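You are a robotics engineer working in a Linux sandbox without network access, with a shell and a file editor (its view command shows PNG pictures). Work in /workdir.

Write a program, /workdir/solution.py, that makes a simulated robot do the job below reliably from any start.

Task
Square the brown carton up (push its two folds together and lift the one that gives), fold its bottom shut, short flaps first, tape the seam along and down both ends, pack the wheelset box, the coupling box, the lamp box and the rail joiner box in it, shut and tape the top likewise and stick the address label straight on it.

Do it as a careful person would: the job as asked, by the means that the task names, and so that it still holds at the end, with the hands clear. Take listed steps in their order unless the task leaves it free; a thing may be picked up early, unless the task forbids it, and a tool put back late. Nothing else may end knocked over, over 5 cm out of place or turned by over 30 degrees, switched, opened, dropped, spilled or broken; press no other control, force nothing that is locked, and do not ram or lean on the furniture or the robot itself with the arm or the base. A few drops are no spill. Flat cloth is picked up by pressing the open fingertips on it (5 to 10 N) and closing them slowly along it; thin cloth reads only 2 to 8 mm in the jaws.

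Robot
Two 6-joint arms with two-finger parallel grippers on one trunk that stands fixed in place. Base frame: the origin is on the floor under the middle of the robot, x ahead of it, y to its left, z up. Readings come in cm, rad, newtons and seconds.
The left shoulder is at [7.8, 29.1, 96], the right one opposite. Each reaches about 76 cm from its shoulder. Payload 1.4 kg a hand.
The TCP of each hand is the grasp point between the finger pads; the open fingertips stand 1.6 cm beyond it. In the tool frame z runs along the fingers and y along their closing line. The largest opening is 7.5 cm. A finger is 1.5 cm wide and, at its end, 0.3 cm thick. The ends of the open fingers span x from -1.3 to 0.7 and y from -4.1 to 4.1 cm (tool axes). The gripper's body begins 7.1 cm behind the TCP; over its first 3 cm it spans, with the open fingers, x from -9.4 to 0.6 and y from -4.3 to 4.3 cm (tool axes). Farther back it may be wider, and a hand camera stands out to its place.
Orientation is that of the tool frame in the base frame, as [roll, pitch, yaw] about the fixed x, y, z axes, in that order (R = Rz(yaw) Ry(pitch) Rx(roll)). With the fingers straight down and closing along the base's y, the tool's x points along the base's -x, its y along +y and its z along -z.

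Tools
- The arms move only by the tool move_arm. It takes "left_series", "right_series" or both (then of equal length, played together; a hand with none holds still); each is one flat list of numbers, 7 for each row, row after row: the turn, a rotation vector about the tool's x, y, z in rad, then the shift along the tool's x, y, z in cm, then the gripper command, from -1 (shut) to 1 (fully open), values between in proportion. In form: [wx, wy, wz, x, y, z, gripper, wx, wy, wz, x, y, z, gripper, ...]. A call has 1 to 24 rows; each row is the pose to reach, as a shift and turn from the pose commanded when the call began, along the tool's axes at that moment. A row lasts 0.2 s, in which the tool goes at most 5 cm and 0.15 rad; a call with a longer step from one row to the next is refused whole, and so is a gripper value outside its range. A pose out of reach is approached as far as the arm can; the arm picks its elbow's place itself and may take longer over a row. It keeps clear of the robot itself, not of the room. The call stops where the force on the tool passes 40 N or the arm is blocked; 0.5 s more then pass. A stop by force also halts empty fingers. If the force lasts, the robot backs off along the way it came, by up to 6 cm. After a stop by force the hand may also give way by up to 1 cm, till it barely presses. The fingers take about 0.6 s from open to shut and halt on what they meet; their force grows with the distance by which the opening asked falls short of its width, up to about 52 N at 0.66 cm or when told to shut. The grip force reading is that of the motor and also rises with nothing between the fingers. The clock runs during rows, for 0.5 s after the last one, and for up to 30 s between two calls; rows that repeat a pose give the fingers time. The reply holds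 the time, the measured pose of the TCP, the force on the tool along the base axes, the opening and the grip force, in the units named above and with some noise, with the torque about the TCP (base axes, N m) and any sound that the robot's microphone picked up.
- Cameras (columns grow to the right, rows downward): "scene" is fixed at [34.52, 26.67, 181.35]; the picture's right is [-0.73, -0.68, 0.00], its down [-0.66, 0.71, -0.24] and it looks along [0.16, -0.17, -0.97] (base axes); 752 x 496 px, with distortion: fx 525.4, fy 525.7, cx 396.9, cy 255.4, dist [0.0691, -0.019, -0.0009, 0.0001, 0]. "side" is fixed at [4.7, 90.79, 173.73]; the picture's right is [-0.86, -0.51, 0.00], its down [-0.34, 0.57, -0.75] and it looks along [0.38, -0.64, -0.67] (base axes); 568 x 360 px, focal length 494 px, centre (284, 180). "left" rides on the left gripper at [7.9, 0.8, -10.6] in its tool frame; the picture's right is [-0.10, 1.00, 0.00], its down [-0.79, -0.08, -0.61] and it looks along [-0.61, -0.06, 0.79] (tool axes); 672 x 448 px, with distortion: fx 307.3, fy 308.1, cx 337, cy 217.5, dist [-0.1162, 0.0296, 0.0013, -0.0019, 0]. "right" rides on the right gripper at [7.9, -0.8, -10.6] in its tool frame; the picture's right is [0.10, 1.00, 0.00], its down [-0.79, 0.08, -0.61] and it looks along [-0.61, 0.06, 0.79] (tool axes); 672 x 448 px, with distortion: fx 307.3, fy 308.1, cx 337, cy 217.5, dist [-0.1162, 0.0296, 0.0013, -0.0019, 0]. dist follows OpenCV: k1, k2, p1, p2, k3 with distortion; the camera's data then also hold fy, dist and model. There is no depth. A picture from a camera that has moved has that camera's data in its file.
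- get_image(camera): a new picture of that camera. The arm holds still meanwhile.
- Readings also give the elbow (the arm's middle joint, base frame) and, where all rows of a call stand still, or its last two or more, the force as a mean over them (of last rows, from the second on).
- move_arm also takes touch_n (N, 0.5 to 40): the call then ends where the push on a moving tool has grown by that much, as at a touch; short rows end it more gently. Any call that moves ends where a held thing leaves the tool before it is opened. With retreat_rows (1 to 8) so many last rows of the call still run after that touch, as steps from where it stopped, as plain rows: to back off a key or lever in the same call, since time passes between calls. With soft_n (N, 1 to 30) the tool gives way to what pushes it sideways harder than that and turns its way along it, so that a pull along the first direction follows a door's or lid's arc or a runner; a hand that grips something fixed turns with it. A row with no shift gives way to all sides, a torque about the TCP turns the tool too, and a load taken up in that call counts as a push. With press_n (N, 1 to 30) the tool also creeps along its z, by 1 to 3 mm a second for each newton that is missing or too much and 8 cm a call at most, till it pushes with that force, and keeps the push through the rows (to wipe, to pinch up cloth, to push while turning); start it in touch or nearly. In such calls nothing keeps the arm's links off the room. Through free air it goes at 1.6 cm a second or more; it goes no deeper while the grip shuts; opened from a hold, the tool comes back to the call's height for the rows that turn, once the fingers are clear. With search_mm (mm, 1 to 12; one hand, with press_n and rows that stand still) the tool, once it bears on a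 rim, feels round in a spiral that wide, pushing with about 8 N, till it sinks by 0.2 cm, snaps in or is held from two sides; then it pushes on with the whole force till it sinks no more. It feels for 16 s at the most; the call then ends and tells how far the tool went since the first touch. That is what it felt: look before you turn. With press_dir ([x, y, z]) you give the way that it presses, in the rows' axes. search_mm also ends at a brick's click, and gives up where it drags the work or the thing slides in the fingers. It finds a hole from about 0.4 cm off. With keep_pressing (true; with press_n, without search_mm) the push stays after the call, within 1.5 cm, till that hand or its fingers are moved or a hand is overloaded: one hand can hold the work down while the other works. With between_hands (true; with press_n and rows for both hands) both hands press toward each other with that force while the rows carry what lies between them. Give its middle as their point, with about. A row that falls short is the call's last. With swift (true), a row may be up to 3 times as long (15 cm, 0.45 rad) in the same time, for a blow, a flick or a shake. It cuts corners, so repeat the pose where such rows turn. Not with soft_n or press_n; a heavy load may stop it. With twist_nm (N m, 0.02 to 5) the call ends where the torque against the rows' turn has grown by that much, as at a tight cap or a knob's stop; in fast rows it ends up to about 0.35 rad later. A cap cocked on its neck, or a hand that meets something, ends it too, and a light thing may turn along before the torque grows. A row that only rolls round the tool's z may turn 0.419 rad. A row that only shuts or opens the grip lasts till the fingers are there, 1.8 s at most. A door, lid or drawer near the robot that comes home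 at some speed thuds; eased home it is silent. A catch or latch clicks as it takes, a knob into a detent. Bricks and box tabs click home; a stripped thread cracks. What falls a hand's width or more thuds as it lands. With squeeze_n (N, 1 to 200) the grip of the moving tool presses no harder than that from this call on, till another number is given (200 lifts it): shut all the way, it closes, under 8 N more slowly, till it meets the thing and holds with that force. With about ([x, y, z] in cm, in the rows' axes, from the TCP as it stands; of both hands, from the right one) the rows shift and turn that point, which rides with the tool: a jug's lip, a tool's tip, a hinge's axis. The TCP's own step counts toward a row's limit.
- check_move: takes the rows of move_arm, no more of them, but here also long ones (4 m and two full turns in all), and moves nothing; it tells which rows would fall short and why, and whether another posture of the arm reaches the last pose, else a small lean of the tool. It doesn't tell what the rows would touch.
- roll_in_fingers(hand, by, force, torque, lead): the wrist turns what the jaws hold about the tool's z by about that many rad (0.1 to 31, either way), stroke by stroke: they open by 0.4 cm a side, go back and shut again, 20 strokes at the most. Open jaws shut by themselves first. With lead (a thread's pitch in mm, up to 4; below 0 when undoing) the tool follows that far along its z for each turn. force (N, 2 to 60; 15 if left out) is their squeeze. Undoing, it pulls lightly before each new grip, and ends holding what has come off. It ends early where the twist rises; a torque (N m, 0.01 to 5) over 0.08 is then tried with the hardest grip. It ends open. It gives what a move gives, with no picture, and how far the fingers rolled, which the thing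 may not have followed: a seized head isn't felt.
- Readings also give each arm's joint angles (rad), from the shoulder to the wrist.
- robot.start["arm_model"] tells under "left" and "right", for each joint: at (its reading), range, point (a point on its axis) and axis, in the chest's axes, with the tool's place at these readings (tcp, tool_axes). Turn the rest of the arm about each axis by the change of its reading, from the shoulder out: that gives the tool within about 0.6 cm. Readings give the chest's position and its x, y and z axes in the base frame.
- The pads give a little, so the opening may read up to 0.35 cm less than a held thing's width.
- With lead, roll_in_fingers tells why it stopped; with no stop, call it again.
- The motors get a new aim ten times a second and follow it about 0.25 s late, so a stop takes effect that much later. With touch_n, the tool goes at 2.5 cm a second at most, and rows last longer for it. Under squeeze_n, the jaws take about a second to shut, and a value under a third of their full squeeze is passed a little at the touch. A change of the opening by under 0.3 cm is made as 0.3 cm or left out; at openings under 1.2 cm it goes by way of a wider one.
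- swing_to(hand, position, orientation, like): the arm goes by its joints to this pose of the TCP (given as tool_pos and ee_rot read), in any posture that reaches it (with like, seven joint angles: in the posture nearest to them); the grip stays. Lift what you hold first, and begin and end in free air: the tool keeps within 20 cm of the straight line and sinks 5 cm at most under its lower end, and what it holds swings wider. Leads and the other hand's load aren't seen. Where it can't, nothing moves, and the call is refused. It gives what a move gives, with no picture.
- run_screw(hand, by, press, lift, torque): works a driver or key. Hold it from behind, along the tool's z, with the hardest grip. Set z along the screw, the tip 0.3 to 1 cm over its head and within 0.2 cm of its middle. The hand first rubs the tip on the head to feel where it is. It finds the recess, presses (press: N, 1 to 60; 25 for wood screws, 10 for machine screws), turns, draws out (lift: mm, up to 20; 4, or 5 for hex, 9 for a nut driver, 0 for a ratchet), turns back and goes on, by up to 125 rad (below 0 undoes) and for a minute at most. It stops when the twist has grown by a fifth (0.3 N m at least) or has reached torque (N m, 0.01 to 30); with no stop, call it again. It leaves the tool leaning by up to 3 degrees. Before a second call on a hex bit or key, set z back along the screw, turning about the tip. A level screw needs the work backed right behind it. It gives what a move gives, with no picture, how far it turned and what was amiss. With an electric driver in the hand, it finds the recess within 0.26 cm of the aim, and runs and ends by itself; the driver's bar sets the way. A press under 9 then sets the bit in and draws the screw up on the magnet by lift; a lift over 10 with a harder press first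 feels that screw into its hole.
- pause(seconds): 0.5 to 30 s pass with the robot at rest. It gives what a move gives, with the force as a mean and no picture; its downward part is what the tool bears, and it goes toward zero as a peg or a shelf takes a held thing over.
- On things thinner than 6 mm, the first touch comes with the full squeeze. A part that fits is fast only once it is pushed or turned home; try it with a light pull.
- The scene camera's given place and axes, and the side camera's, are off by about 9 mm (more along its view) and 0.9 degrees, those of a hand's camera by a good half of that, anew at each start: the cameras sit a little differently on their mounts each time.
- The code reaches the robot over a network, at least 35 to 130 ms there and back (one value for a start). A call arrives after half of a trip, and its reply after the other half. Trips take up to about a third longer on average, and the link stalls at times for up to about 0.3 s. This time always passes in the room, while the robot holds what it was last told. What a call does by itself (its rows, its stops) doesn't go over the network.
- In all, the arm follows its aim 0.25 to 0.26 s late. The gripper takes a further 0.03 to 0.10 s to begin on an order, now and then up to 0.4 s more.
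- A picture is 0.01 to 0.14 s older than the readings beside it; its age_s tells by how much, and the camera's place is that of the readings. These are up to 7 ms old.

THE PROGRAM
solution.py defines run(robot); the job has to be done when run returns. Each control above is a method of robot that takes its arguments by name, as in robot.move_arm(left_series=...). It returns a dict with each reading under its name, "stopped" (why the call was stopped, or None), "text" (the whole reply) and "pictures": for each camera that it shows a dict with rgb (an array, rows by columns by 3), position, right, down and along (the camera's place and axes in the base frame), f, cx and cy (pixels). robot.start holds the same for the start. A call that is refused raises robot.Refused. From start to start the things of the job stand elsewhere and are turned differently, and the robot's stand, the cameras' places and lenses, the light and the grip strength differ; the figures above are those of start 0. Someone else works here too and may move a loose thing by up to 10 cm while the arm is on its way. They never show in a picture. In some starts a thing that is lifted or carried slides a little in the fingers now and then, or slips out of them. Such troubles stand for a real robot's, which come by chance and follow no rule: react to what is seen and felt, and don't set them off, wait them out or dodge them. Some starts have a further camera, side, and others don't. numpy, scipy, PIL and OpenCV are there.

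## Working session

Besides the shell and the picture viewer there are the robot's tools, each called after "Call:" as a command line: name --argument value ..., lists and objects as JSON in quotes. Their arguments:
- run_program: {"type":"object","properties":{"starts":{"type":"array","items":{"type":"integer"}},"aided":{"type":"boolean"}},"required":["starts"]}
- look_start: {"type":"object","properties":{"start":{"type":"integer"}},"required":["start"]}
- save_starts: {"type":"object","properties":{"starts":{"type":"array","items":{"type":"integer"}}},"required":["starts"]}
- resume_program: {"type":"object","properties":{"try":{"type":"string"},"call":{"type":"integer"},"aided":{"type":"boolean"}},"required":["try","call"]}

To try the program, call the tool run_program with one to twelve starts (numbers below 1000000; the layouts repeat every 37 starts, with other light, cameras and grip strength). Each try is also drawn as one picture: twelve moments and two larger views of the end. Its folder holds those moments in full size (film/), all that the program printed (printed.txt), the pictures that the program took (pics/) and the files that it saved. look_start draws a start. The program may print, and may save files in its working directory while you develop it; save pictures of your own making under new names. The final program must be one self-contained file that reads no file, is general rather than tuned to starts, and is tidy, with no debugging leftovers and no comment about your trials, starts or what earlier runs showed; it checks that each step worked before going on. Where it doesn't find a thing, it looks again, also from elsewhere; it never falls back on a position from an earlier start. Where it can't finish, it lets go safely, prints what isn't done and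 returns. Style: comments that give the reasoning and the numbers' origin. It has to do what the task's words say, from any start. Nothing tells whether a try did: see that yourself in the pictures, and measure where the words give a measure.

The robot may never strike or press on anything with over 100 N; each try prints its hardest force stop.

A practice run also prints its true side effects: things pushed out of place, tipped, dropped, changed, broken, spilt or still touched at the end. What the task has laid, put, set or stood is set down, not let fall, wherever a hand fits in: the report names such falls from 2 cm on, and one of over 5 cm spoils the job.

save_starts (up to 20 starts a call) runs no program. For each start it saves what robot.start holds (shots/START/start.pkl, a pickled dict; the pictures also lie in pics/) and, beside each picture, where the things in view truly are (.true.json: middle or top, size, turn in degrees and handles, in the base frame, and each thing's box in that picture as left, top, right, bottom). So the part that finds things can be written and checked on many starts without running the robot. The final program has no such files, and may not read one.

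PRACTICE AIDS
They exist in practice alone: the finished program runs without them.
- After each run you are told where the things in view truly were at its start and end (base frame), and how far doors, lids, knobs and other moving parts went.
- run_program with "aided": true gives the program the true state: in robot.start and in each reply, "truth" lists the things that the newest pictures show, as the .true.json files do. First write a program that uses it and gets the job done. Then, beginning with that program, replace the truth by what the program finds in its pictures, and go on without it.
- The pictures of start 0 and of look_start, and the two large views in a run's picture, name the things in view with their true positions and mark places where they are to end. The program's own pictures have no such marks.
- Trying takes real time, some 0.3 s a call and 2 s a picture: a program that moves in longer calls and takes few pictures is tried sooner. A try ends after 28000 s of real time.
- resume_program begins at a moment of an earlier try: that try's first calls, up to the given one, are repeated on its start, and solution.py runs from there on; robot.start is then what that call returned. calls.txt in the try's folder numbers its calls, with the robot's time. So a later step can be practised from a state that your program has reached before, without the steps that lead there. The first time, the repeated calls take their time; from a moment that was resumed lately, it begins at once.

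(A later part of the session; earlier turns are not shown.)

```bash
cd /workdir && sed -n 1,520p src/f_job.py
```

```text
# ---------------------------------------------------------------------------------------
# The job
# ---------------------------------------------------------------------------------------

# For the things that lie about: shape, least score of a true match, middle and size.
THINGS = {
    "board": (board_shape(), 0.4, (0, 0, -BOARD[2] / 2), BOARD),
    "label": (label_shape(True), 0.7, (1.4, 0, -3.75), (14.2, 12, 7.5)),
    "gun": (gun_shape(), 0.45, (9.3, 1.75, 2.9), (30.7, 12.5, 5.8)),
    "flat carton": (flat_shape(), 0.66, (0, -HALF_X, 0.6), (2 * OPEN, 2 * (HALF_X + HALF_Y), 1.2)),
    **{name: (None, 0.42) for name in BOXES},
}
CARTON_SCORE = 0.22
TRIES = 5


def sliding_grasp(tilt, gun, up=0):
    return Goal(gun.at(0, 0, 1 + up), aim(gun.yaw, tilt))


def working_grasp(gun, up=0):
    """4 cm ahead of the handle's middle, with the tool's x toward the gun's nose: only so
    can the wrist roll it through the whole stroke."""
    return Goal(gun.at(4, 0, 0.5 + up), aim(gun.yaw, 0, 180))


# The gun in the working grasp.
ROLLER = vec(19.5, 3.3, -2.65)     # its middle, from the fingertips
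ROLLER_RADIUS = 1.25
GUN_WEIGHT = vec(7.5, 0, -1.9), -4.3 * Z
GUN_BALLS = ([(x, 0, -2.4, 2) for x in (-9, -5, -1)]
             + [(9 + 4 * cos(a), -2.45 + 4 * sin(a), z, 1.6) for a in range(0, 360, 45) for z in (-3.8, -1)]
             + [(x, y, z, 1.4) for x, y in ((19.5, 3.3), (17, 1), (15, 2.5)) for z in (-3.9, -0.9)])

# The carton is worked on with its right end turned toward the right arm, which can then
# reach round to the far flap while the left hand brings the gun from the near side.
WORK_YAW = -22
PACKING_LEAN = 17   # lifts the hand's camera over the short flap

# For calibrating, left hand and right. The fingertips are shown to the scene camera flat
# side up, over the middle of the work: x, y and azimuth. The hands' cameras look down on
# the things with their wrists rolled all ways: x, y, z, azimuth, tilt and roll.
SHOWING = (((52, 22, -35), (48, -10, 45)), ((52, 18, -50), (50, 2, 80)), ((42, 20, -30), (42, 4, 60)))
LOOKING = (((44, 24, 96, -17, 13, 100), (43, -9, 97, 42, 28, -100)),
           ((42, 18, 95, 5, 18, 0), (36, -15, 96, 30, 14, 0)),
           ((47, 22, 93, 12, 14, -100), (43, -14, 95, 13, 38, 100)),
           ((51, 25, 95, 18, 14, -140), (45, -4, 94, -23, 30, 140)))


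class Job:
    def __init__(self, robot):
        self.robot = robot
        self.rig = Rig(robot)
        self.left, self.right = self.rig.hands
        self.places = {}
        self.carton = None
        self.gun_home = None   # where the gun lay when it was first taken
        self.errors = None     # of the cameras and arms, once they are calibrated
        self.sizes = {name: size for name, (_, size) in BOXES.items()}   # as they lie
        self.attitudes = []    # how else the carton may be lying if a turn goes wrong
        self.way_out = []      # takes the left hand out of the carton
        self.lost = set()      # boxes that have been handled, so that their places are in doubt

    def steps(self):
        """What is to be done, in order."""
        close = (("fold the short flaps of the {}", self.fold_short_flaps),
                 ("fold the long flaps of the {}", self.fold_long_flaps),
                 ("tape the {}", self.tape))
        return [("find the things", self.survey),
                ("lay the tape gun ready", self.park_gun),
                ("square the carton up", self.square),
                ("stand the carton bottom up", self.stand_up),
                *[(name.format("bottom"), step) for name, step in close],
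                ("turn the carton over", self.turn_over),
                *[("pack the " + name, partial(self.pack, name)) for name in BOXES],
                *[(name.format("top"), step) for name, step in close],
                ("put the tape gun back", self.return_gun),
                ("stick the label on", self.stick_label)]

    def attempt(self, step):
        """Every step starts from what it finds, so after a snag it can simply be run again."""
        for tries in range(TRIES):
            try:
                if tries:
                    self.clear_hands()
                    self.take_stock()
                return step()
            except (Snag, self.robot.Refused) as snag:
                if tries == TRIES - 1:
                    raise Snag(str(snag)) from snag
                print(f"Once more, since {snag}.")

    def clear_hands(self):
        """Lets go of the carton, backs away from it and puts down what is carried."""
        rig, eased = self.rig, {}
        for hand in rig.hands:
            if hand.holds in THINGS and hand.holds != "label" and hand.width < 1:
                self.note(hand.holds, self.places[hand.holds])
                hand.let_go()
            on_card = not hand.holds and hand.gap == 0 and hand.width > 0.12
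            eased[hand] = [Goal(hand.p, hand.R, gap=hand.width + 1.5 if on_card else hand.gap)] * 3
        rig.send(eased)
        way_out, self.way_out = self.way_out, []
        above = [goal for goal in way_out if goal.p[2] > self.left.p[2]]
        if above:
            rig.go(self.left, *above)
        for hand in rig.hands:
            # The best of some short ways: back along the fingers, up, or out to either side.
            ways = [NOTHING] + [4 * way + 2 * Z for way in (-hand.R[:, 2], Z, Y, -Y, -X)]
            rig.shift(hand, max(ways, key=lambda way: rig.ease(hand, [Goal(hand.p + way, hand.R)])), step=1)
            hand.recover_command()
        if self.left.holds == "gun":
            self.lay_gun_down()

    def take_stock(self):
        self.rest()
        if self.carton:
            self.see_carton("shear", "near", "far", "left", "right")

    def give_up(self):
        for wind_down in (self.clear_hands, self.put_boxes_down, self.rest):
            try:
                wind_down()
            except (Snag, self.robot.Refused) as snag:
                print(f"While letting go: {snag}.")

    # -- Looking ------------------------------------------------------------------------

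    def look(self, camera="scene"):
        picture = self.robot.get_image(camera=camera)["pictures"][camera]
        view = View(picture, self.left.covers() + self.right.covers(), 1 if camera == "scene" else 2)
        if self.errors is None:
            return view
        if camera == "scene":
            return view.moved(self.errors[camera])
        hand = self.left if camera == "left" else self.right
        return hand.arm.carry(view, hand.joints, self.errors[camera, "camera"])

    def rest(self, *hands):
        """Takes the hands out of the view: out to the sides, or with a load to its refuge."""
        goals = {hand: hand.refuge if hand.holds else Goal(vec(29, 55 * hand.side, 100), aim(47 * hand.side, 30))
                 for hand in hands or self.rig.hands}
        goals = {hand: goal for hand, goal in goals.items() if length(goal.p - hand.p) > 3}
        if goals:
            self.rig.travel(goals)

    def note(self, name, place):
        self.places[name] = place
        bulk = ((0, 0, self.sizes[name][2] / 2), self.sizes[name]) if name in BOXES else THINGS[name][2:]
        self.rig.obstacles[name] = [block(place, *bulk)]

    def shape(self, name):
        return box_shape(name, self.sizes[name]) if name in BOXES else THINGS[name][0]

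    def note_carton(self, carton):
        self.carton = carton.grounded()
        self.rig.obstacles["carton"] = [self.carton.block()]

    def spot(self, view, name, guesses, reach, swing):
        """Notes the thing's place if the view shows it near one of the guesses."""
        if name in BOXES and name in self.places:
            # Glare can wash a box's colour out, and then another box would fit as well.
            view.covers += [block(self.places[other], (0, 0, size[2] / 2), vec(*size) + 0.8)
                            for other, size in self.sizes.items() if other != name]
        place, score = max((view.find(self.shape(name), guess, reach, swing) for guess in guesses),
                           key=lambda fit: fit[1])
        if name in BOXES and swing == 90:
            # A box that may have fallen can lie on any face, and on the board or beside it.
            place = place._replace(p=vec(*place.p[:2], self.ground(place.p)))
            long, wide, high = BOXES[name][1]
            fits = [(*view.find(box_shape(name, size), place, 2, 90), size, bonus) for size, bonus in (
                ((long, wide, high), 0.05), ((long, high, wide), 0), ((wide, high, long), 0))]
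            place, score, self.sizes[name], _ = max(fits, key=lambda fit: fit[1] + fit[3])
        if score > THINGS[name][1]:
            self.note(name, place)
        return score > THINGS[name][1]

    def ground(self, point):
        """The height of what lies under a point: the carton's floor, the board or the bench."""
        for place, half, height in ((self.carton and self.carton.place, (HALF_X, HALF_Y), 2 * CARD),
                                    (self.places["board"], (BOARD[0] / 2, BOARD[1] / 2), BOARD[2])):
            if place and (np.abs(place.local(point)[:2]) < half).all():
                return BENCH + height
        return BENCH

    def search(self, name):
        """Finds a thing that is no longer where it was: from above, else from the hands."""
        last = self.places[name]
        reach, swing = (22, 90) if name in BOXES else (12, 45)
        self.rest()
        if self.spot(self.look(), name, [last], reach, swing):
            return
        hand = self.left if last.p[1] > 5 else self.right
        toward = last.p - hand.arm.turret
        for azimuth in bearing(toward) + vec(0, 25, -25):
            goal = self.rig.choose(hand, [Goal(last.p + rz(azimuth) @ vec(-back, 0, 22), aim(azimuth, 16 + back))
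                                          for back in (9, 15, 21)], lambda goal: [goal])
            self.rig.travel({hand: goal})
            if self.spot(self.look(hand.name), name, [last], 12, swing):
                return
        raise Snag(f"the {name} is not to be found")

    def reach_for(self, name, goals_of, camera):
        """Travels to goals beside a thing, and makes sure that it hasn't been moved since."""
        for _ in range(3):
            before = self.places[name]
            self.rig.travel(goals_of(before))
            if self.look(camera).confirms(self.shape(name), before, 0.8 * THINGS[name][1], 1.2):
                return before
            self.search(name)
            if length(self.places[name].p - before.p) < 1:
                self.rig.travel(goals_of(self.places[name]))
                return self.places[name]
        raise Snag(f"the {name} keeps being elsewhere")

    def see_carton(self, *unknown):
        """Measures the carton's place and the named angles, and tells how it lies."""
        for _ in range(2):
            self.rest()
            view = self.look()
            carton, score = max((guess.fit(view, unknown) for guess in (self.carton, *self.attitudes)),
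                                key=lambda fit: view.evidence(fit[0].shape(), fit[0].place))
            if score > CARTON_SCORE * (2 if carton.shape().spots else 1):
                self.attitudes = []
                return self.note_carton(carton)
            unknown = "shear", "near", "far", "left", "right"
        raise Snag("the carton is not to be seen as it should be")

    def approach(self, goals_of):
        """Travels to goals beside the carton, and makes sure that it hasn't been moved."""
        for _ in range(3):
            before = self.carton.place
            self.rig.travel(goals_of(before))
            if self.look().confirms(self.carton.shape(), before, CARTON_SCORE, 0.8):
                return before
            self.see_carton()
            if not self.carton.place.differs(before, 0.8, 3):
                self.rig.travel(goals_of(self.carton.place))
                return self.carton.place
        raise Snag("the carton keeps being elsewhere")

    def survey(self):
        # Till the things are found, all that is lower than the feeder counts as taken.
        # Behind the work stands the instruction card.
        self.rig.obstacles = {"bench": [Block(vec(100, 0, BENCH - 20), LEVEL, vec(73, 200, 20))],
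                              "trunk": [Block(vec(0, 0, 66), LEVEL, vec(15.8, 45, 20)),
                                        *[Block(vec(4, y, 90), LEVEL, vec(8, 4, 12)) for y in (-30, 30)]],
                              "card": [Block(vec(80, 25, 95), LEVEL, vec(15, 27, 15))],
                              "unseen": [Block(vec(65, 0, BENCH), LEVEL, vec(35, 70, 9))]}
        self.rest()
        view = self.look()
        found = self.spot(view, "board", [Place(vec(57, -18, BENCH + BOARD[2]), 0)], (12, 16), 35)
        if found:
            board = self.places["board"]
            ends = [Place(board.at(11 * end, 0, LABEL_Z - board.p[2]), board.yaw + 90 - 90 * end)
                    for end in (1, -1)]
            found = (self.spot(view, "label", ends, 6, 15)
                     and all(self.spot(view, name, [board], (20, 10), 30) for name in BOXES))
        if not (found and self.spot(view, "flat carton", [Place(vec(48, 20, BENCH), 0)], (10, 18), 35)):
            raise Snag("not everything is in view")
        guess = Place(vec(42, 42, BENCH), 0)
        self.spot(view, "gun", [guess], (10, 18), 35)
        if self.errors is None:
            self.calibrate(view)
        if "gun" not in self.places:
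            self.places["gun"] = guess
            self.search("gun")
        del self.rig.obstacles["unseen"]
        board = self.places["board"]
        corners = np.array([board.at(x * BOARD[0] / 2, y * BOARD[1] / 2, 0) for x in (-1, 1) for y in (-1, 1)])
        # There is bench at least as near as the board and the gun's butt, which lie on it.
        self.front = min(corners[:, 0].min(), self.places["gun"].at(-6.5, 0, 0)[0])
        self.board_edge = corners[:, 1].max()

    def calibrate(self, scene):
        hands = self.rig.hands
        things = {name: (self.shape(name), place) for name, place in self.places.items()}
        calibration = Calibration(hands, things, scene)
        for poses in SHOWING:
            self.rig.travel({hand: Goal(vec(x, y, 93), aim(azimuth, 68, 90 * hand.side), gap=0)
                             for hand, (x, y, azimuth) in zip(hands, poses)})
            view = self.look()
            view.covers = []
            for hand in hands:
                calibration.add_fingertips(view, hand)
        calibration.solve()
        for poses in LOOKING:
            self.rig.travel({hand: Goal(vec(*pose[:3]), aim(*pose[3:]), gap=WIDE) for hand, pose in zip(hands, poses)})
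            for hand in hands:
                calibration.add_hand_picture(self.look(hand.name), hand)
        calibration.solve()
        self.errors = calibration.errors
        for hand in hands:
            hand.correct(self.errors[hand.name])
        for name in things:
            self.note(name, calibration.place(name, self.errors))
        self.rest()

    # -- The tape gun ---------------------------------------------------------------------

    def grasp_gun(self, grasp):
        """Shuts the left hand on the handle; grasp gives its goal for a place of the gun."""
        rig, hand = self.rig, self.left
        gun = self.reach_for("gun", lambda gun: {hand: grasp(gun, 6)._replace(gap=WIDE)}, "left")
        rig.go(hand, grasp(gun))
        rig.grip(hand, 0, squeeze_n=200)
        if not 1.5 < hand.width < 3:   # the handle is 2.2 cm thick
            self.let_gun_go()
            raise Snag("the fingers missed the gun's handle")
        return gun

    def let_gun_go(self):
        self.rig.grip(self.left, WIDE)
        self.rig.shift(self.left, 6 * Z, step=2.5)

    def slide_gun(self, target):
        """Slides the gun over the bench. It turns about its handle with its nose far from
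        the robot, so it goes outward before it turns to the left, and turns back first."""
        def way(gun):
            return gun, Place(target.p, gun.yaw) if target.yaw > gun.yaw else Place(gun.p, target.yaw), target

        tilt = self.rig.choose(self.left, (0, 8, 16, 24), lambda tilt: [
            sliding_grasp(tilt, place, up) for place in way(self.places["gun"]) for up in (0, 6)],
            without=("gun", "flat carton"))
        gun = self.grasp_gun(partial(sliding_grasp, tilt))
        self.gun_home = self.gun_home or gun
        self.rig.go(self.left, *[sliding_grasp(tilt, place) for place in way(gun)[1:]], step=2)
        self.let_gun_go()
        self.note("gun", target)

    def park_gun(self):
        """Lays the gun out of the carton's way, nose to the left, where the wrist can
        take it from both sides."""
        first = max(50, self.places["flat carton"].p[1] + 22, self.flat_spot().p[1] + 22)
        spots = [Place(vec(self.front + x, first + y, BENCH), yaw)
                 for y in (0, -2, -4) for x in (9, 7.5, 6) for yaw in (98, 103, 108)]

        def grasps(gun):
            return [grasp(gun, up) for grasp in (partial(sliding_grasp, 0), working_grasp) for up in (0, 6)]

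        self.gun_park = self.rig.choose(self.left, spots, grasps, without=("gun", "flat carton"))
        self.slide_gun(self.gun_park)

    def return_gun(self):
        self.slide_gun(self.gun_home)

    def take_gun(self):
        hand = self.left
        gun = self.grasp_gun(working_grasp)
        del self.rig.obstacles["gun"]
        hand.take("gun", GUN_BALLS, working_grasp(gun, 6), GUN_WEIGHT)
        self.rig.shift(hand, NOTHING, 6 * Z)
        hand.work_with(ROLLER)
        hand.refuge = hand.goal

    def lay_gun_down(self):
        hand, gun = self.left, self.gun_park
        hand.work_with(NOTHING)
        self.rig.travel({hand: working_grasp(gun, 5)})
        self.rig.go(hand, working_grasp(gun, 0.5), step=0.8)
        hand.let_go()
        self.rig.go(hand, working_grasp(gun))
        self.let_gun_go()
        self.note("gun", gun)

    # -- Squaring -------------------------------------------------------------------------

    def lying_spot(self):
        """Where the hands get at the short flaps of the lying carton with their cameras
        between trunk and bench: far out, but short of the card, 35 cm behind the front."""
        return Place(vec(min(51.5, self.front + 20.5), np.clip(self.board_edge + 29, 20, 27), BENCH), -6)

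    def flat_spot(self):
        """The right fingertip needs 4 cm between its fold and the board. If that puts the
        carton far to the left, it has to lie nearer for the right arm to reach."""
        x, y, _ = self.lying_spot().p
        more = max(self.board_edge + 29 - y, 0)
        return Place(vec(min(x, 51.5 - more), y + more, BENCH), min(more, 5) - 6)

    def drag_flat(self, target):
        """Slides the flat carton with a fingertip on each of its upper walls."""
        def tip(style, place, height, force=0):
            x, y, azimuth, tilt = style
            R = aim(azimuth, tilt)
            return Goal(place.at(x, y, height) - 0.6 * R[:, 0], R, -force * Z, 0)

        styles = {hand: self.rig.choose(
            hand, [(x, y, azimuth, tilt) for tilt in (15, 30, 45) for x in (0, -4)],
            lambda style: [tip(style, place, height) for place in (self.places["flat carton"], target)
                           for height in (1, 5)], without=("flat carton",))
            for hand, y, azimuth in ((self.left, 5, -10), (self.right, -19, 40))}

        def tips(place, height, force=0):
            return {hand: tip(style, place, height, force) for hand, style in styles.items()}

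        flat = self.reach_for("flat carton", partial(tips, height=5), "scene")
        stations = tips(flat, 1.3), tips(flat, 0.9, 6), tips(target, 0.9, 6), tips(target, 1.3), tips(target, 5)
        self.rig.move({hand: [goals[hand] for goals in stations] for hand in styles}, step=1)
        self.note("flat carton", target)
        self.search("flat carton")

    def square(self):
        if self.carton is None:
            self.open_flat()
        self.lean_over()
        self.see_carton("shear")
        if abs(self.carton.shear) > 12:
            raise Snag("the carton doesn't stay square")

    def open_flat(self):
        """The right fingertip has to bear on its fold at the height of the crease, about a
        centimetre above where it bears on the bench; only then do the two layers part.
        Lower, the carton is lifted shut; higher, the fingertip slips over it."""
        height = 0.95
        for _ in range(8):
            if self.places["flat carton"].differs(self.flat_spot(), 2, 4):
                self.drag_flat(self.flat_spot())
            change = self.raise_wall(height)
            if not change:
                return
            height += change
            self.search("flat carton")
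        raise Snag("the flat carton doesn't open")

    def raise_wall(self, height):
        """Pushes the folds together and lifts the right one till its wall is upright; the
        left fingertip stands on the bench as a stop. If the carton stays flat, it gives how
        much higher the next try should be."""
        rig, left, right = self.rig, self.left, self.right
        stop_pose = rz(15) @ ry(-12) @ aim(-90, 24, 90)
        low_pose = rz(-12) @ ry(-14) @ rx(30) @ aim(0, 0)
        wall = 2 * HALF_X

        def beside(flat, up=2.2):
            return {left: Goal(flat.at(0.3, HALF_Y + 1.5, up), flat.R @ stop_pose, gap=0),
                    right: Goal(flat.at(0.3, -HALF_Y - wall - 1.5, up), flat.R @ low_pose, gap=0)}

        def squeeze(*stations):
            """Lifts and pushes; gives how far apart the folds then are."""
            rig.move({left: [Goal(stop, left.goal.R, -0.6 * force * along - 6 * Z) for _, force in stations],
                      right: [Goal(start + up * Z, flat.R @ low_pose, force * along) for up, force in stations]},
                     step=0.5)
            return length(right.tip - left.tip)

        def arc(angle, high_pose):
            # The creases push back with 8 N at first and 4 N at last. Only a harder push,
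            # aimed toward the other fold, keeps the lower wall on the bench.
            push = rx(-0.7 * angle) @ Y * np.interp(angle, (35, 70), (12, 7))
            return Goal(start - 0.5 * Z + (along * (1 - cos(angle)) + Z * sin(angle)) * wall,
                        flat.R @ blend(low_pose, high_pose, (angle - 20) / 60), flat.R @ push)

        def let_go(change):
            rig.move({hand: [Goal(hand.tip - hand.goal.R[:, 2], hand.goal.R), goal]
                      for hand, goal in beside(flat, 4).items()})
            return change

        flat = self.reach_for("flat carton", beside, "scene")
        along = flat.R @ Y
        rig.move({hand: [goal._replace(push=-4 * Z)] for hand, goal in beside(flat, 0.2).items()}, step=0.5)
        rig.go(left, Goal(left.tip, left.goal.R, -6 * Z))
        rig.settle(right, Goal(right.tip + height * Z, right.goal.R), within=0.07)
        rig.shift(right, 3.6 * along, step=0.5)
        stop, start = left.tip, right.tip
        flat_length = squeeze((1, 4), (2.5, 4))
        # The creases give at 10 to 16 N.
        if flat_length < 2 * HALF_Y + wall - 1.5 or squeeze((2.5, 10), (2.5, 19)) < flat_length - 2.5:
            return let_go(-0.2)
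        squeeze((2.5, 12))
        high_pose = rig.choose(right, [rz(5) @ ry(-a) @ rx(b) @ aim(0, 0) for a, b in ((32, 32), (38, 37), (44, 42))],
                               lambda pose: [arc(a, pose) for a in (50, 90)], without=("flat carton",))
        rig.go(right, arc(20, high_pose), arc(35, high_pose), step=1)
        # With the wall raised by 35 degrees, the folds are 1.6 cm closer than when flat;
        # the harder push adds 0.5 cm to that in the readings.
        closer = flat_length - length(right.tip - left.tip)
        if not 1.1 < closer < 3.5:
            rig.go(right, arc(15, high_pose), Goal(start, flat.R @ low_pose, along * 2), step=1)
            return let_go(0.16 if closer < 2 else -0.12)
        # The stop has to make way for the left wall. Friction on the bench takes over.
        bear = flat.R @ vec(0, 2, -11)
        rig.go(right, *[arc(a, high_pose) for a in range(45, 80, 10)], arc(82, high_pose)._replace(push=bear), step=1.2)
        rig.go(left, Goal(stop + 0.5 * Z + along, left.goal.R), Goal(stop + 3 * Z + 4 * along, left.goal.R))
        rig.go(right, arc(90, high_pose)._replace(push=bear), step=1.2)
        del rig.obstacles["flat carton"]
        self.note_carton(Carton(Place(start + along * (wall + HALF_Y + 0.3) - flat.R @ X * 0.3, flat.yaw), True, False))
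        return 0

    def lean_over(self):
        """The creases spring back by about 50 degrees. So the carton is leant 45 degrees
        past square by a fingertip on its upper wall, and kept so while they creep."""
        rig, left, right = self.rig, self.left, self.right
        place, begin = self.carton.place, int(90 + self.carton.shear)
        pose = place.R @ ry(-25) @ aim(-90, 20, 90)
        # The creases of the lower wall lie one card up, and the fingertip two more above that.
        pivot = vec(*place.at(0, -2 - HALF_X * sin(self.carton.shear), 0)[:2], BENCH + 2 * CARD)

        def on_top(angle, radius):
            return Goal(pivot + place.R @ vec(0, -cos(angle), sin(angle)) * radius, pose, gap=0)

        top = on_top(begin, 2 * HALF_X)
        rig.travel({left: top._replace(p=top.p + 3 * Z)})
        pivot += (0.3 - rig.feel({left: top._replace(p=top.p + 0.3 * Z, push=-5 * Z)})) * Z
        if length(right.tip - place.p) < 20:
            rig.shift(right, 1.5 * Z - place.R @ Y * 3)
        rig.go(left, *[on_top(a, 13.9) for a in range(begin, 125, 10)], on_top(130, 14.1), on_top(136, 14.1), step=1.2)
        rig.pause(10)
        rig.go(left, *[on_top(a, 14.3) for a in (130, 120, 110, 100, 88)], on_top(88, 18), step=1.2)
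        self.note_carton(self.carton._replace(shear=0))

    # -- Turning --------------------------------------------------------------------------

    def tumble(self, grip, radius, after):
        """A quarter turn, near side up. The carton is pinched between two fingertips on its
        end walls, at grip (x and z), off its centre of mass toward the side that is to come
        up. Lifted by radius, it swings round under its own weight; it is set down as after.
        """
        after = after.grounded()
        end = Place(after.place.at(grip[1], 0, -grip[0]), after.place.yaw)
        # Swinging, the far side reaches out by the radius, which must stay short of the card.
```

```bash
cd /workdir && sed -n 520,1080p src/f_job.py
```

```text
        # Swinging, the far side reaches out by the radius, which must stay short of the card.
        # The hands sag by 0.4 cm, and the carton creeps down in the pinch by up to 1 cm.
        high = Place(vec(min(end.p[0] - 2, 61 - radius), end.p[1], BENCH + radius + 2.2), end.yaw)

        def path(place):
            start = Place(place.at(grip[0], 0, grip[1]), place.yaw)
            return [start, Place(start.p + (high.p - start.p) * (0.4, 0.15, 0.5), start.yaw), high,
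                    Place(end.p + end.R @ vec(-1.5, 0, 1.2), end.yaw), Place(end.p + 0.1 * Z, end.yaw)]

        # 4 N hold the carton's 1 N with room to spare, and still let it swing.
        self.attitudes = [after, self.carton._replace(place=after.place).grounded()]
        self.carry(path, 4)
        self.note_carton(after)
        self.see_carton()
        if self.carton.lying != after.lying:
            raise Snag("the carton has swung back")

    def bring(self, spot, distance=3, angle=8):
        """Slides the carton to a spot, unless it is about there."""
        target = self.carton._replace(place=spot).grounded()
        if self.carton.place.differs(target.place, distance, angle):
            self.carry(lambda place: [place, target.place], 6)
            self.note_carton(target)
            self.see_carton(*() if target.foot_shut else ["shear"])

    def carry(self, path, force):
        """Pinches the end walls and takes the line between the fingertips along a path,
        which is a function of the carton's place."""
        rig = self.rig

        def touch(hand, style, axis, half, force=0):
            azimuth, tilt = style
            R = aim(axis.yaw / 2 - hand.side * azimuth, tilt, 90 * hand.side)
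            # The corner on the camera's side is the one that touches.
            return Goal(axis.at(0, hand.side * half, 0) - 0.7 * R[:, 0], R, axis.R @ Y * -hand.side * force, 0)

        styles = {hand: rig.choose(hand, [(first - less, tilt) for tilt in (70, 62, 54) for less in (0, 8, 16)],
                                   lambda style: [touch(hand, style, axis, half) for axis in path(self.carton.place)
                                                  for half in (END, END + 3)], without=("carton",))
                  for hand, first in ((self.left, 65), (self.right, 72))}

        def pinch(axis, half, force=0):
            return {hand: touch(hand, style, axis, half, force) for hand, style in styles.items()}

        def follow(stations):
            rig.move({hand: [goals[hand] for goals in stations] for hand in styles}, step=1)

        axes = path(self.approach(lambda place: pinch(path(place)[0], END + 3)))
        half = END - rig.feel(pinch(axes[0], END, force), before=0.9, beyond=1.3, stride=0.3)
        follow([pinch(axis, half, force) for axis in axes[1:3]])
        if axes[3:]:
            rig.pause(2)   # for the swing to die down
            follow([pinch(axis, half, force) for axis in axes[3:]])
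        follow([pinch(axes[-1], half + away) for away in (1, 3.5)])

    def work_spot(self, least_y=14, from_board=16.5):
        return Place(vec(np.clip(self.front + 10, 45, 48), max(least_y, self.board_edge + from_board), 0), WORK_YAW)

    def standing_spot(self):
        """Where the carton is stood up; the right wrist can't follow it round to the working yaw."""
        return Place(self.work_spot(from_board=13.5).p - X, -6)

    def packing_spot(self):
        """Farther left, to leave room for handing the boxes over."""
        return self.work_spot(25, 28)._replace(yaw=-16)

    def stand_up(self):
        """The open tube would shear in a pinch, so each hand grips a short flap. The wrists
        pitch through only half the turn; then they take a new grip, one after the other."""
        if not self.carton.lying:
            return
        rig = self.rig

        def on_flap(hand, start, spot, grip, turned, up=0.7, out=0, gap=None):
            """A grip is how far across the flap it is, and the tilt it would have at no turn."""
            across, tilt = grip
            middle = start.p + (spot.p - start.p) * min(turned / 45, 1)
            middle[2] = BENCH + OPEN * sin(turned) + (MID_X + CARD / 2) * cos(turned) + up
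            R = rz(start.yaw + (spot.yaw - start.yaw) * turned / 90) @ ry(turned)
            return Goal(middle + R @ vec(2.6 - OPEN - out, hand.side * MID_Y, across), R @ aim(0, tilt), gap=gap)

        def easiest(spot, grips, stations):
            """The best grip for each hand, and the ease of the one that is worse off."""
            def goals(hand, grip):
                return [on_flap(hand, self.carton.place, spot, grip, *station) for station in stations]

            best = {hand: rig.choose(hand, grips, partial(goals, hand), without=("carton",)) for hand in rig.hands}
            return best, min(rig.ease(hand, goals(hand, grip), without=("carton",)) for hand, grip in best.items())

        # Low on the flap at first, for the fingers' slanted backs to clear the upper flap.
        def first_grips(spot):
            return easiest(spot, [(-4.8, tilt) for tilt in (72, 68, 65, 62)], ((0, 0, 3.5), (0, 0), (45,)))

        def second_grips(spot):
            return easiest(spot, [(across, tilt) for across in (1, -2) for tilt in range(108, 145, 5)],
                           ((45,), (90,), (90, 0.2, 3)))

        spot = self.standing_spot()
        spots = [Place(spot.p + X * x, spot.yaw + yaw) for x in (1, -1) for yaw in (-6, 0, 6)]
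        spot = max(spots, key=lambda spot: min(second_grips(spot)[1], 0.7))
        if first_grips(spot)[1] < 0.15:
            self.bring(self.lying_spot(), 0)
        if self.carton.shear < -6:
            self.square()
        first, second = first_grips(spot)[0], second_grips(spot)[0]
        start = self.approach(lambda place: {
            hand: on_flap(hand, place, spot, grip, 0, 8, 4.5, 4.5) for hand, grip in first.items()})

        def together(grips, *stations, **options):
            rig.move({hand: [on_flap(hand, start, spot, grip, *station) for station in stations]
                      for hand, grip in grips.items()}, **options)

        together(first, (0, 0, 3.5), (0, 0))
        for hand in rig.hands:
            self.grip_card(hand)
        self.attitudes = [self.carton._replace(place=spot, lying=lying).grounded() for lying in (True, False)]
        together(first, *[(turned,) for turned in (0, 15, 30, 45)], step=1.2)
        for hand, grip in second.items():
            rig.grip(hand, 2)
            together({hand: grip}, (45,))
            self.grip_card(hand)
        together(second, (60,), (75,), (90,), (90, 0.2), step=1.2)
        self.note_carton(self.carton._replace(place=spot, lying=False))
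        together(second, (90, 0.2, 0, 3), (90, 0.2, 0, 3))
        rig.move({hand: [Goal(hand.goal.p - 6 * hand.goal.R[:, 2], hand.goal.R)] for hand in rig.hands})
        self.see_carton("shear")
        if self.carton.lying:
            raise Snag("the carton has fallen back")

    def grip_card(self, hand):
        self.rig.grip(hand, 0, squeeze_n=200)
        if hand.width < 0.12:
            raise Snag("the fingers missed the flap")

    def turn_over(self):
        """Two more quarter turns. The open flaps draw the centre of mass 1.1 cm their way."""
        spot = self.packing_spot()
        spot.p[1] = min(spot.p[1], 26)   # farther left, the hand would come down on the gun
        if not self.carton.foot_shut:
            self.tumble((-4, -1.1), np.hypot(OPEN - 1.1, MID_X + 4), Carton(spot, True, True))
        if self.carton.lying:
            self.tumble((-3.4, 0), np.hypot(SHUT + 3.4, MID_X), Carton(spot, False, True))

    # -- Folding --------------------------------------------------------------------------

    def fold_short_flaps(self):
        """A push on one flap would slide the light carton, so each is first creased while
        the other hand backs the opposite wall. They spring back by two fifths of their
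        deepest fold, so both are then pushed as far into the carton as they go."""
        for hand in self.rig.hands:
            if getattr(self.carton, hand.name) < 30:
                self.push_short_flaps([hand], 84)
        self.push_short_flaps(self.rig.hands, 134)
        if min(self.carton.left, self.carton.right) < 62:
            raise Snag("a short flap stands up again")

    def push_short_flaps(self, pushers, deepest):
        if self.carton.foot_shut:
            self.bring(self.work_spot())
        else:
            self.bring(self.standing_spot(), 4, 16)   # sliding may shear the open tube
        rig = self.rig
        begin = {hand: getattr(self.carton, hand.name) for hand in pushers}
        fingers = hand_points(0)
        fingers = fingers[fingers[:, 2] > -8] + 0.3 * X

        def on_flap(hand, style, place, angle, force=5.5, off=0):
            if hand in pushers:
                # A crease yields at about 30 N cm, 27 degrees from where it rests.
                angle, radius = max(angle, begin[hand]), np.interp(angle, (40, 60), (5, 5.6))
                force = min(force, 0.2 * (angle - begin[hand]))
            else:
                angle, radius, force = 0, -1.5, min(force, 0.2 * angle) * cos(angle)
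            azimuth, roll, x = style
            R = aim(-hand.side * azimuth, np.interp(angle, (60, 134), (60, 34)), hand.side * roll)
            inward = -hand.side * Y
            outward, normal = inward * sin(angle) + Z * cos(angle), Z * sin(angle) - inward * cos(angle)
            points = fingers @ R.T
            stands_off = -(points @ normal)[points @ outward + radius < FLAP].min()
            tip = (vec(x, hand.side * MID_Y, SHORT_HINGE) + outward * radius
                   + normal * (stands_off + CARD / 2 + off) + 0.3 * R[:, 0])
            return Goal(place.at(*tip), place.R @ R, place.R @ -normal * force, 0)

        # Only these slants keep the hand between the long flaps and off the end wall.
        styles = {hand: rig.choose(hand, [(54, 50, 0), (50, 45, 0.3), (46, 48, 0.2)],
                                   lambda style: [on_flap(hand, style, self.carton.place, a, off=off)
                                                  for a, off in ((0, 3), (70, 3), (90, 0), (deepest, 0))],
                                   without=("carton",))
                  for hand in rig.hands}
        place = self.approach(lambda place: {hand: on_flap(hand, styles[hand], place, 0, off=3) for hand in rig.hands})

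        def fold(stations, step):
            rig.move({hand: [on_flap(hand, styles[hand], place, *station) for station in stations]
                      for hand in rig.hands}, step=step)

        self.note_carton(self.carton._replace(**{hand.name: 0.58 * deepest for hand in pushers}))
        fold([(a,) for a in (0, *range(14, deepest + 1, 10))], 0.7)
        rig.pause(2)
        fold([(share * deepest, force) for share, force in ((0.9, 4), (0.78, 2), (0.67, 1), (0.56, 0))]
             + [(0.52 * deepest, 0, 2), (35, 0, 4)], 1.5)
        self.see_carton("shear", "left", "right")

    def fold_long_flaps(self):
        """Creases the long flaps, the far one first, so that they lean well in."""
        if min(self.carton.left, self.carton.right) < 62:
            self.fold_short_flaps()
        self.bring(self.work_spot())
        for name, side in (("far", 1), ("near", -1)):
            if getattr(self.carton, name) < 28:
                self.roll_flap(name, side)
                self.see_carton("near", "far")
            if getattr(self.carton, name) < 28:
                raise Snag(f"the {name} flap stands up again")

    def roll_flap(self, name, side):
        """Takes a long flap by its right corner and rolls it in about its crease. A push
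        would slide the light carton; a twist doesn't. The short flaps' edges would jam the
        first long flap, so the left hand keeps them down till that flap lies over them."""
        rig, left, right = self.rig, self.left, self.right
        begin = getattr(self.carton, name)

        def corner(place, tilt, angle, out=0, force=0, gap=None):
            R = ry(-side * angle)
            tip = vec(side * MID_X, 0, LONG_HINGE) + R @ vec(0, -8 - out, 5.2)
            return Goal(place.at(*tip), place.R @ R @ aim(90, tilt), -force * Z, gap)

        def bar(place, style, back=0):
            # Leaning, the fingers' slanted backs lie level across the gap, on both short flaps.
            # High up, the wrist has to tilt forward.
            lean, azimuth, x = style
            R = place.R @ ry(-lean - 2.5 * max(back - 6, 0)) @ aim(azimuth - 90, 41, 180)
            return Goal(place.at(x, -5.4, SHORT_HINGE - 0.4) + back * (0.8 * Z + 0.3 * place.R @ Y), R, gap=0)

        def roll(*angles):
            """The crease's 35 N cm would tip the carton, if the hand didn't bear down."""
            rig.go(right, *[corner(place, tilt, max(a, begin), force=5) for a in angles], step=0.7)

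        def ease_in(angle):
            # A free flap bends the wrist by 4 degrees; a jammed one pries the fingers apart.
            roll(angle)
            if length(rotvec(right.R.T @ right.goal.R)) > np.radians(7) or right.width > 0.42:
                rig.go(right, corner(place, tilt, begin), step=0.8)
                raise Snag("the flap is jammed")

        tilt = rig.choose(right, (78, 70, 62), lambda tilt: [
            corner(self.carton.place, tilt, a, out, gap=4.5) for a, out in ((0, 6), (45, 6), (80, 0))],
            without=("carton",))
        style = rig.choose(left, ((8, 8, 0.5), (16, 4, 0.5), (24, 0, 1.5)), lambda style: [
            bar(self.carton.place, style, back) for back in (0, 6, 14)], without=("carton",))
        first = side > 0

        def ready(place):
            goals = {right: corner(place, tilt, begin, out=6, gap=4.5)}
            return {left: bar(place, style, 12), **goals} if first else goals

        place = self.approach(ready)
        if first:
            rig.go(left, bar(place, style, 5))
            rig.go(left, bar(place, style)._replace(push=-4 * Z), step=0.7)
        rig.go(right, corner(place, tilt, begin))
        self.grip_card(right)
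        roll(begin)
        ease_in(16)
        ease_in(32)
        if first:
            rig.go(left, *[bar(place, style, back) for back in (2, 6, 14)])
        self.note_carton(self.carton._replace(**{name: 42}))
        roll(45, 58, 70, 82)
        rig.go(right, *[corner(place, tilt, a, force=force) for a, force in ((68, 3), (56, 1), (45, 0))], step=1.2)
        rig.grip(right, 2.5)
        rig.shift(right, place.R @ Y * -6)

    # -- Taping ---------------------------------------------------------------------------

    def tape(self):
        """One hand holds the gun, so the other can't both keep the two flaps down and stay
        out of its way. It keeps them down from the right while their left half is taped;
        then it only has to steady the carton for the whole strip."""
        self.fold_long_flaps()
        self.take_gun()
        if min(self.carton.near, self.carton.far) < 80:
            self.tack()
        self.lay_strip()
        self.lay_gun_down()
        self.see_carton()

    def roller(self, y, z, lean, push=(0, 0)):
        """The roller at y and z in the seam's plane. Lean is how far the gun's handle is
        ahead of it; the push is along y and z."""
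        place = self.carton.place
        return Goal(place.at(0, y, z), place.R @ rx(-lean) @ aim(0, 90), place.R @ vec(0, *push))

    def stroke(self, *stations, step=0.5):
        """Rolls through the stations; gives how often tape was heard coming off the roll."""
        before = self.rig.heard["rip"]
        self.rig.go(self.left, *[self.roller(*station) for station in stations], step=step)
        return self.rig.heard["rip"] - before

    def tack(self):
        rig, left, right = self.rig, self.left, self.right
        top = SHUT + ROLLER_RADIUS

        def astride(place, tilt, angle, force=0, up=0):
            # Each finger's lower corner stays on its flap 5.6 cm from the crease.
            R = place.R @ aim(90, tilt)
            x = MID_X - 5.6 * sin(angle) + CARD / 2 * cos(angle)
            z = LONG_HINGE + 5.6 * cos(angle) + CARD / 2 * sin(angle) + up
            return Goal(place.at(0, -5, z) - 0.7 * R[:, 0], R, -force * Z, min(2 * x, WIDE))

        tilt = rig.choose(right, (56, 64), lambda tilt: [
            astride(self.carton.place, tilt, a, up=up) for a, up in ((40, 4), (90, 0))], without=("carton",))
        place = self.approach(lambda place: {right: astride(place, tilt, 40, up=4)})
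        rig.go(right, *[astride(place, tilt, a, force) for a, force in (
            (40, 0), (50, 3), (60, 7), (70, 10), (80, 12), (90, 14))], step=0.6)
        # Under this load the carton may sway on its open flaps, and the tape only takes
        # within 1.4 cm of the seam.
        self.note_carton(self.carton._replace(near=90, far=90, left=90, right=90).mended(self.look()))
        rig.travel({left: self.roller(3, top + 3.5, 38)})
        top -= rig.feel({left: self.roller(2.5, top, 38, (0, -8))}, before=1.2, stride=0.5)
        rips = self.stroke((9.6, top, 38, (1, -8))) + self.down_left_end(top)
        rig.shift(right, NOTHING, 4 * Z - place.R @ Y * 3, step=1)
        if rips < 3:
            raise Snag("the tape didn't take")

    def down_left_end(self, top):
        """Lifts off at the left edge (rolling over it, the roller would drop), starts again
        right under it, rolls 4 cm down and leans the blade onto the wall to cut."""
        wall, high = END + ROLLER_RADIUS, top - 1.9
        self.stroke((10.4, top + 0.5, 45), (wall + 1.5, top + 0.4, 55), (wall + 1.8, high, 58), step=0.8)
        wall -= self.rig.feel({self.left: self.roller(wall, high, 58, (-6, 0))}, before=0.8)
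        rips = self.stroke((wall, high - 4.2, 58, (-6, -1)))
        cuts = self.rig.heard["snap"]
        for lean in (33, 22):
            if self.rig.heard["snap"] == cuts:
                self.stroke((wall + 0.2, high - 4.2, lean, (-4, 0)))
        self.stroke((wall + 4, high - 3, 30), (wall + 8, top + 4, 20), step=2)
        if self.rig.heard["snap"] == cuts:
            raise Snag("the tape wasn't cut")
        return rips

    def lay_strip(self):
        rig, left, right = self.rig, self.left, self.right
        top, wall = SHUT + ROLLER_RADIUS, -END - ROLLER_RADIUS

        def steady(place, azimuth, up=0, force=0):
            return Goal(place.at(5, -6, SHUT + 0.65 + up), place.R @ aim(azimuth, 75, -10), -force * Z, 0)

        azimuth = rig.choose(right, (117, 112, 107), lambda azimuth: [
            steady(self.carton.place, azimuth, up) for up in (0, 3)], without=("carton",))
        self.note_carton(self.carton.mended(self.look()))
        place = self.approach(lambda place: {right: steady(place, azimuth, 3)})
        rig.feel({right: steady(place, azimuth, force=13)})
        self.note_carton(self.carton.mended(self.look()))
        rig.travel({left: self.roller(wall - 2, top + 1, 15)})   # leaning, the roll clears the right arm
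        self.stroke((wall - 2, 3, 12), (wall - 2.2, 0, 0), step=1.5)
        wall += rig.feel({left: self.roller(wall, 0, 0, (6, 0))}, before=1.2, beyond=2.5, stride=0.6)
        right_end = self.stroke((wall, 4.2, 0, (6, 0)))
        # Still pushing, the roller climbs over the edge and springs onto the top.
        self.stroke((wall + 0.7, 5, 0, (4, 0)), (wall + 0.7, 5.8, 0, (4, 0)), (wall + 2.3, top + 0.2, 0, (2, 0)))
        seam = self.stroke((wall + 3.1, top, 3, (1, -4)), (wall + 4.1, top, 8, (1, -8)), (-4, top, 15, (1, -8)),
                           (2, top, 25, (1, -8)))
        top = place.local(left.p)[2]
        seam += self.stroke((6, top, 30, (1, -8)), (9.6, top, 38, (1, -8)))
        left_end = self.down_left_end(top)
        rig.shift(right, NOTHING, 4 * Z, step=1)
        self.note_carton(self.carton._replace(taped=True))
        # The roll is heard every 2 to 4 cm of tape that sticks.
        if min(right_end, left_end) < 1 or seam < 4:
            raise Snag("the tape didn't take everywhere")

    # -- Packing --------------------------------------------------------------------------

    def pack(self, name):
        """Only the right arm reaches the board, and only the left one down into the carton:
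        the box is handed over by way of the bench. The boxes go side by side on the floor,
        since a pile would be in the short flaps' way."""
        end, row = ((1, 1), (-1, 1), (1, -1), (-1, -1))[list(BOXES).index(name)]
        self.put_boxes_down()
        if name in self.lost:
            self.search(name)
        self.lost.add(name)
        if not self.is_packed(name):
            self.bring(self.packing_spot())
            if self.left_grasp(name, self.places[name], end)[1] < 0.4:
                self.hand_over(name, end)
            self.put_in(name, end, row)
            self.search(name)
            self.see_carton()
            if not self.is_packed(name):
                raise Snag(f"the {name} is not in the carton")
        del self.rig.obstacles[name]

    def is_packed(self, name):
        return self.ground(self.places[name].p) == BENCH + 2 * CARD

    def from_above(self, name, place, end, lean, up=0, tilt=0):
        """The left hand on a box that lies along the x of place. Only leaning, with its
        camera raised toward the carton's end, does the hand fit between the flaps."""
        long, wide, high = self.sizes[name]
        return Goal(place.at(end * min(1.4, long / 2 - 1.6), 0, high - 1) + up * Z,
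                    place.R @ rx(-tilt) @ ry(-end * lean) @ aim(0, 0, 90 + 90 * end), gap=wide + 2.6)

    def left_grasp(self, name, place, end):
        """How the left hand best takes a box, as a function of the height above it, and
        how easy that is."""
        def ease(grasp):
            return self.rig.ease(self.left, [grasp(0), grasp(4.5)], without=(name, "board"))

        grasps = [partial(self.from_above, name, place._replace(yaw=place.yaw + about), end, lean)
                  for lean in (PACKING_LEAN, 8) for about in (0, 180)]
        grasp = max(grasps, key=lambda grasp: min(ease(grasp), 0.6))
        return grasp, ease(grasp)

    def right_grasp(self, name, place, style, up=0):
        """The right hand on a box from behind: tilt, turn against the box, place along it."""
        tilt, skew, x = style
        _, wide, high = self.sizes[name]
        return Goal(place.at(x, 0, high - 1.3) + up * Z, aim(place.yaw + skew, tilt),
                    gap=WIDE if skew else wide + 2.8)

    def grasp_box(self, hand, name, goal):
        rig, box = self.rig, self.places[name]
        rig.go(hand, goal, step=1.2)
        rig.grip(hand, 0, squeeze_n=18)
        if abs(hand.width - self.sizes[name][1]) > 0.6:
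            rig.grip(hand, goal.gap)
            rig.shift(hand, 6 * Z)
            raise Snag(f"the fingers missed the {name}")
        del rig.obstacles[name]
        # Its refuge is over the bench to the left of the carton, where it hides nothing.
        hand.take(name, [(*(box.at(x, 0, 1.6) - goal.p) @ goal.R, 2) for x in (-2, 0, 2)],
                  Goal(vec(self.front + 8, self.carton.place.p[1] + 24 * hand.side, 92), aim(0, 15)))
        hand.source = goal._replace(gap=0), box
        rig.shift(hand, 4.5 * Z)

    def set_box_down(self, hand, goal, place, play):
        name = hand.holds
        self.rig.feel({hand: goal._replace(push=-2 * Z, gap=0)}, before=0.8, stride=0.4)
        hand.let_go()
        self.note(name, place)
        self.rig.grip(hand, self.sizes[name][1] + play)

    def put_boxes_down(self):
        """Takes a box that a snag has left in a hand back to where it came from."""
        for hand in self.rig.hands:
            if hand.holds in BOXES:
                goal, place = hand.source
                self.rig.travel({hand: goal._replace(p=goal.p + 3.5 * Z)})
                self.set_box_down(hand, goal, place, 2)
                self.rig.shift(hand, 4.5 * Z)

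    def hand_over(self, name, end):
        rig, right = self.rig, self.right
        long = self.sizes[name][0]
        spots = [Place(vec(self.front + x, max(self.board_edge + 5.5, y), BENCH), yaw)
                 for y in (3, 0, -3) for x in (5, 7, 3) for yaw in (40, 25, 55, 70)]
        spot = rig.choose(self.left, spots, lambda spot: [
            self.from_above(name, spot, end, PACKING_LEAN, up) for up in (0, 4.5)])

        def at_spot(style, up=0):
            tilt, _, x = style   # the fingers turn a box their way as they shut
            return self.right_grasp(name, spot, (tilt, 0, x), up)

        def easiest(place):
            place = place._replace(yaw=fold_angle(place.yaw - 20, 180) + 20)
            styles = [(tilt, skew, x) for skew in (0, 15, -15, 28) for x in (0, 1.3 - long / 2)
                      for tilt in (20, 28, 35, 42, 48)]
            return place, rig.choose(right, styles, lambda style: [
                goal for up in (0, 4.5) for goal in (self.right_grasp(name, place, style, up), at_spot(style, up))],
                without=(name, "board"))

        box, style = easiest(self.reach_for(
            name, lambda place: {right: self.right_grasp(name, *easiest(place), 4.5)}, "right"))
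        self.grasp_box(right, name, self.right_grasp(name, box, style))
        rig.travel({right: at_spot(style, 3.5)._replace(gap=0)})
        self.set_box_down(right, at_spot(style), spot, 2)
        rig.shift(right, 4.5 * Z)
        self.search(name)

    def put_in(self, name, end, row):
        rig, hand = self.rig, self.left
        box = self.reach_for(name, lambda place: {hand: self.left_grasp(name, place, end)[0](4.5)}, "left")
        self.grasp_box(hand, name, self.left_grasp(name, box, end)[0](0))
        offset = min(1.4, self.sizes[name][0] / 2 - 1.6)

        def slot(place, x):
            return Place(place.at(x, end * (6.2 - offset), 2 * CARD - SHUT), place.yaw + 90)

        # High up, the wrist has to tilt forward. The tips go out to their row once the hand's
        # body is between the walls; there, only these tilts keep both it and the motor on the
        # back of the wrist off the flaps.
        x, tilt = (3.1, 17) if row > 0 else (-2.2, 1)
        stations = (1.5, 18, 18), (1.3, 11, 12), (0.8, 6, 6), (x, 3, tilt), (x, 0.1 + 0.03 * tilt, tilt)

        def way_in(place):
            return [self.from_above(name, slot(place, x), end, PACKING_LEAN, up, tilt)._replace(gap=None)
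                    for x, up, tilt in stations]

        place = self.approach(lambda place: {hand: way_in(place)[0]})
        *way, floor = way_in(place)
        self.way_out, self.places[name] = way[::-1], slot(place, x)
        rig.go(hand, *way[1:], step=1.2)
        self.set_box_down(hand, floor, slot(place, x), 1.2)
        rig.go(hand, *self.way_out, step=2)
        self.way_out = []

    # -- The label ------------------------------------------------------------------------

    def stick_label(self):
        """The right hand draws the label off its feeder and holds it over the near flap. It
        would stay on that hand's finger, so the left one presses it on before it is let go."""
        rig, left, right = self.rig, self.left, self.right
        held = 1.6 - LABEL[0] / 2   # the fingertips reach 1.6 cm over its end

        def at_end(label, tilt, back=0, up=0, gap=None):
            return Goal(label.at(held - back, 0, up), aim(label.yaw, tilt, -90), gap=gap)

        tilt = rig.choose(right, (78, 72, 66, 60), lambda tilt: [
            at_end(self.places["label"], tilt, back, gap=3) for back in (0, 4)], without=("label",))
        label = self.reach_for("label", lambda label: {right: at_end(label, tilt, 4, gap=3)}, "scene")
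        rig.go(right, at_end(label, tilt), step=1)
        rig.grip(right, 0, squeeze_n=200)
        rig.go(right, at_end(label, tilt, 3.5, 0.5), at_end(label, tilt, 4, 7), step=0.8)
        right.take("label", [(x, -z * 0.3, z, 1) for x in (-3.5, 3.5) for z in (0, 5, 9.5)], right.goal)

        def target(place):
            return Place(place.at(-2.9, 0, SHUT), place.yaw + 90)

        goal = target(self.approach(lambda place: {right: at_end(target(place), 76, up=5)}))
        rig.go(right, at_end(goal, 76, up=1), step=0.8)
        pose = self.carton.place.R @ aim(-20, 25)

        def dab(along, across, force=0, up=0):
            return Goal(goal.at(along, across, up + 0.3), pose, -force * Z, 0)

        rig.travel({left: dab(4, 0, up=3)})
        rig.feel({left: dab(4, 0, 8)})
        bare = self.left.goal.p[2] - dab(0, 0).p[2]
        rig.grip(right, 1)
        right.let_go()
        rig.go(right, at_end(goal, 76, 4, 0.9), at_end(goal, 76, 9, 4), step=0.6)
        rig.shift(left, NOTHING, 2 * Z)
        self.rest(right)
        for along in (4.4, 2.2, 0, -2.2, -4.4):
            rig.go(left, *[dab(along, across, force, bare + up) for across in (0, -2.5, 2.5)
                           for force, up in ((0, 1.5), (0, 0), (8, 0), (0, 0), (0, 1.5))], step=1)
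        rig.shift(left, 4 * Z)
        self.rest()


def run(robot):
    job = Job(robot)
    steps = job.steps()
    for done, (_, step) in enumerate(steps):
        try:
            job.attempt(step)
        except Snag as snag:
            job.give_up()
            print(f"Stopped, since {snag}. Not done: {'; '.join(name for name, _ in steps[done:])}.")
            return
    print("The carton is packed, taped and labelled.")
```

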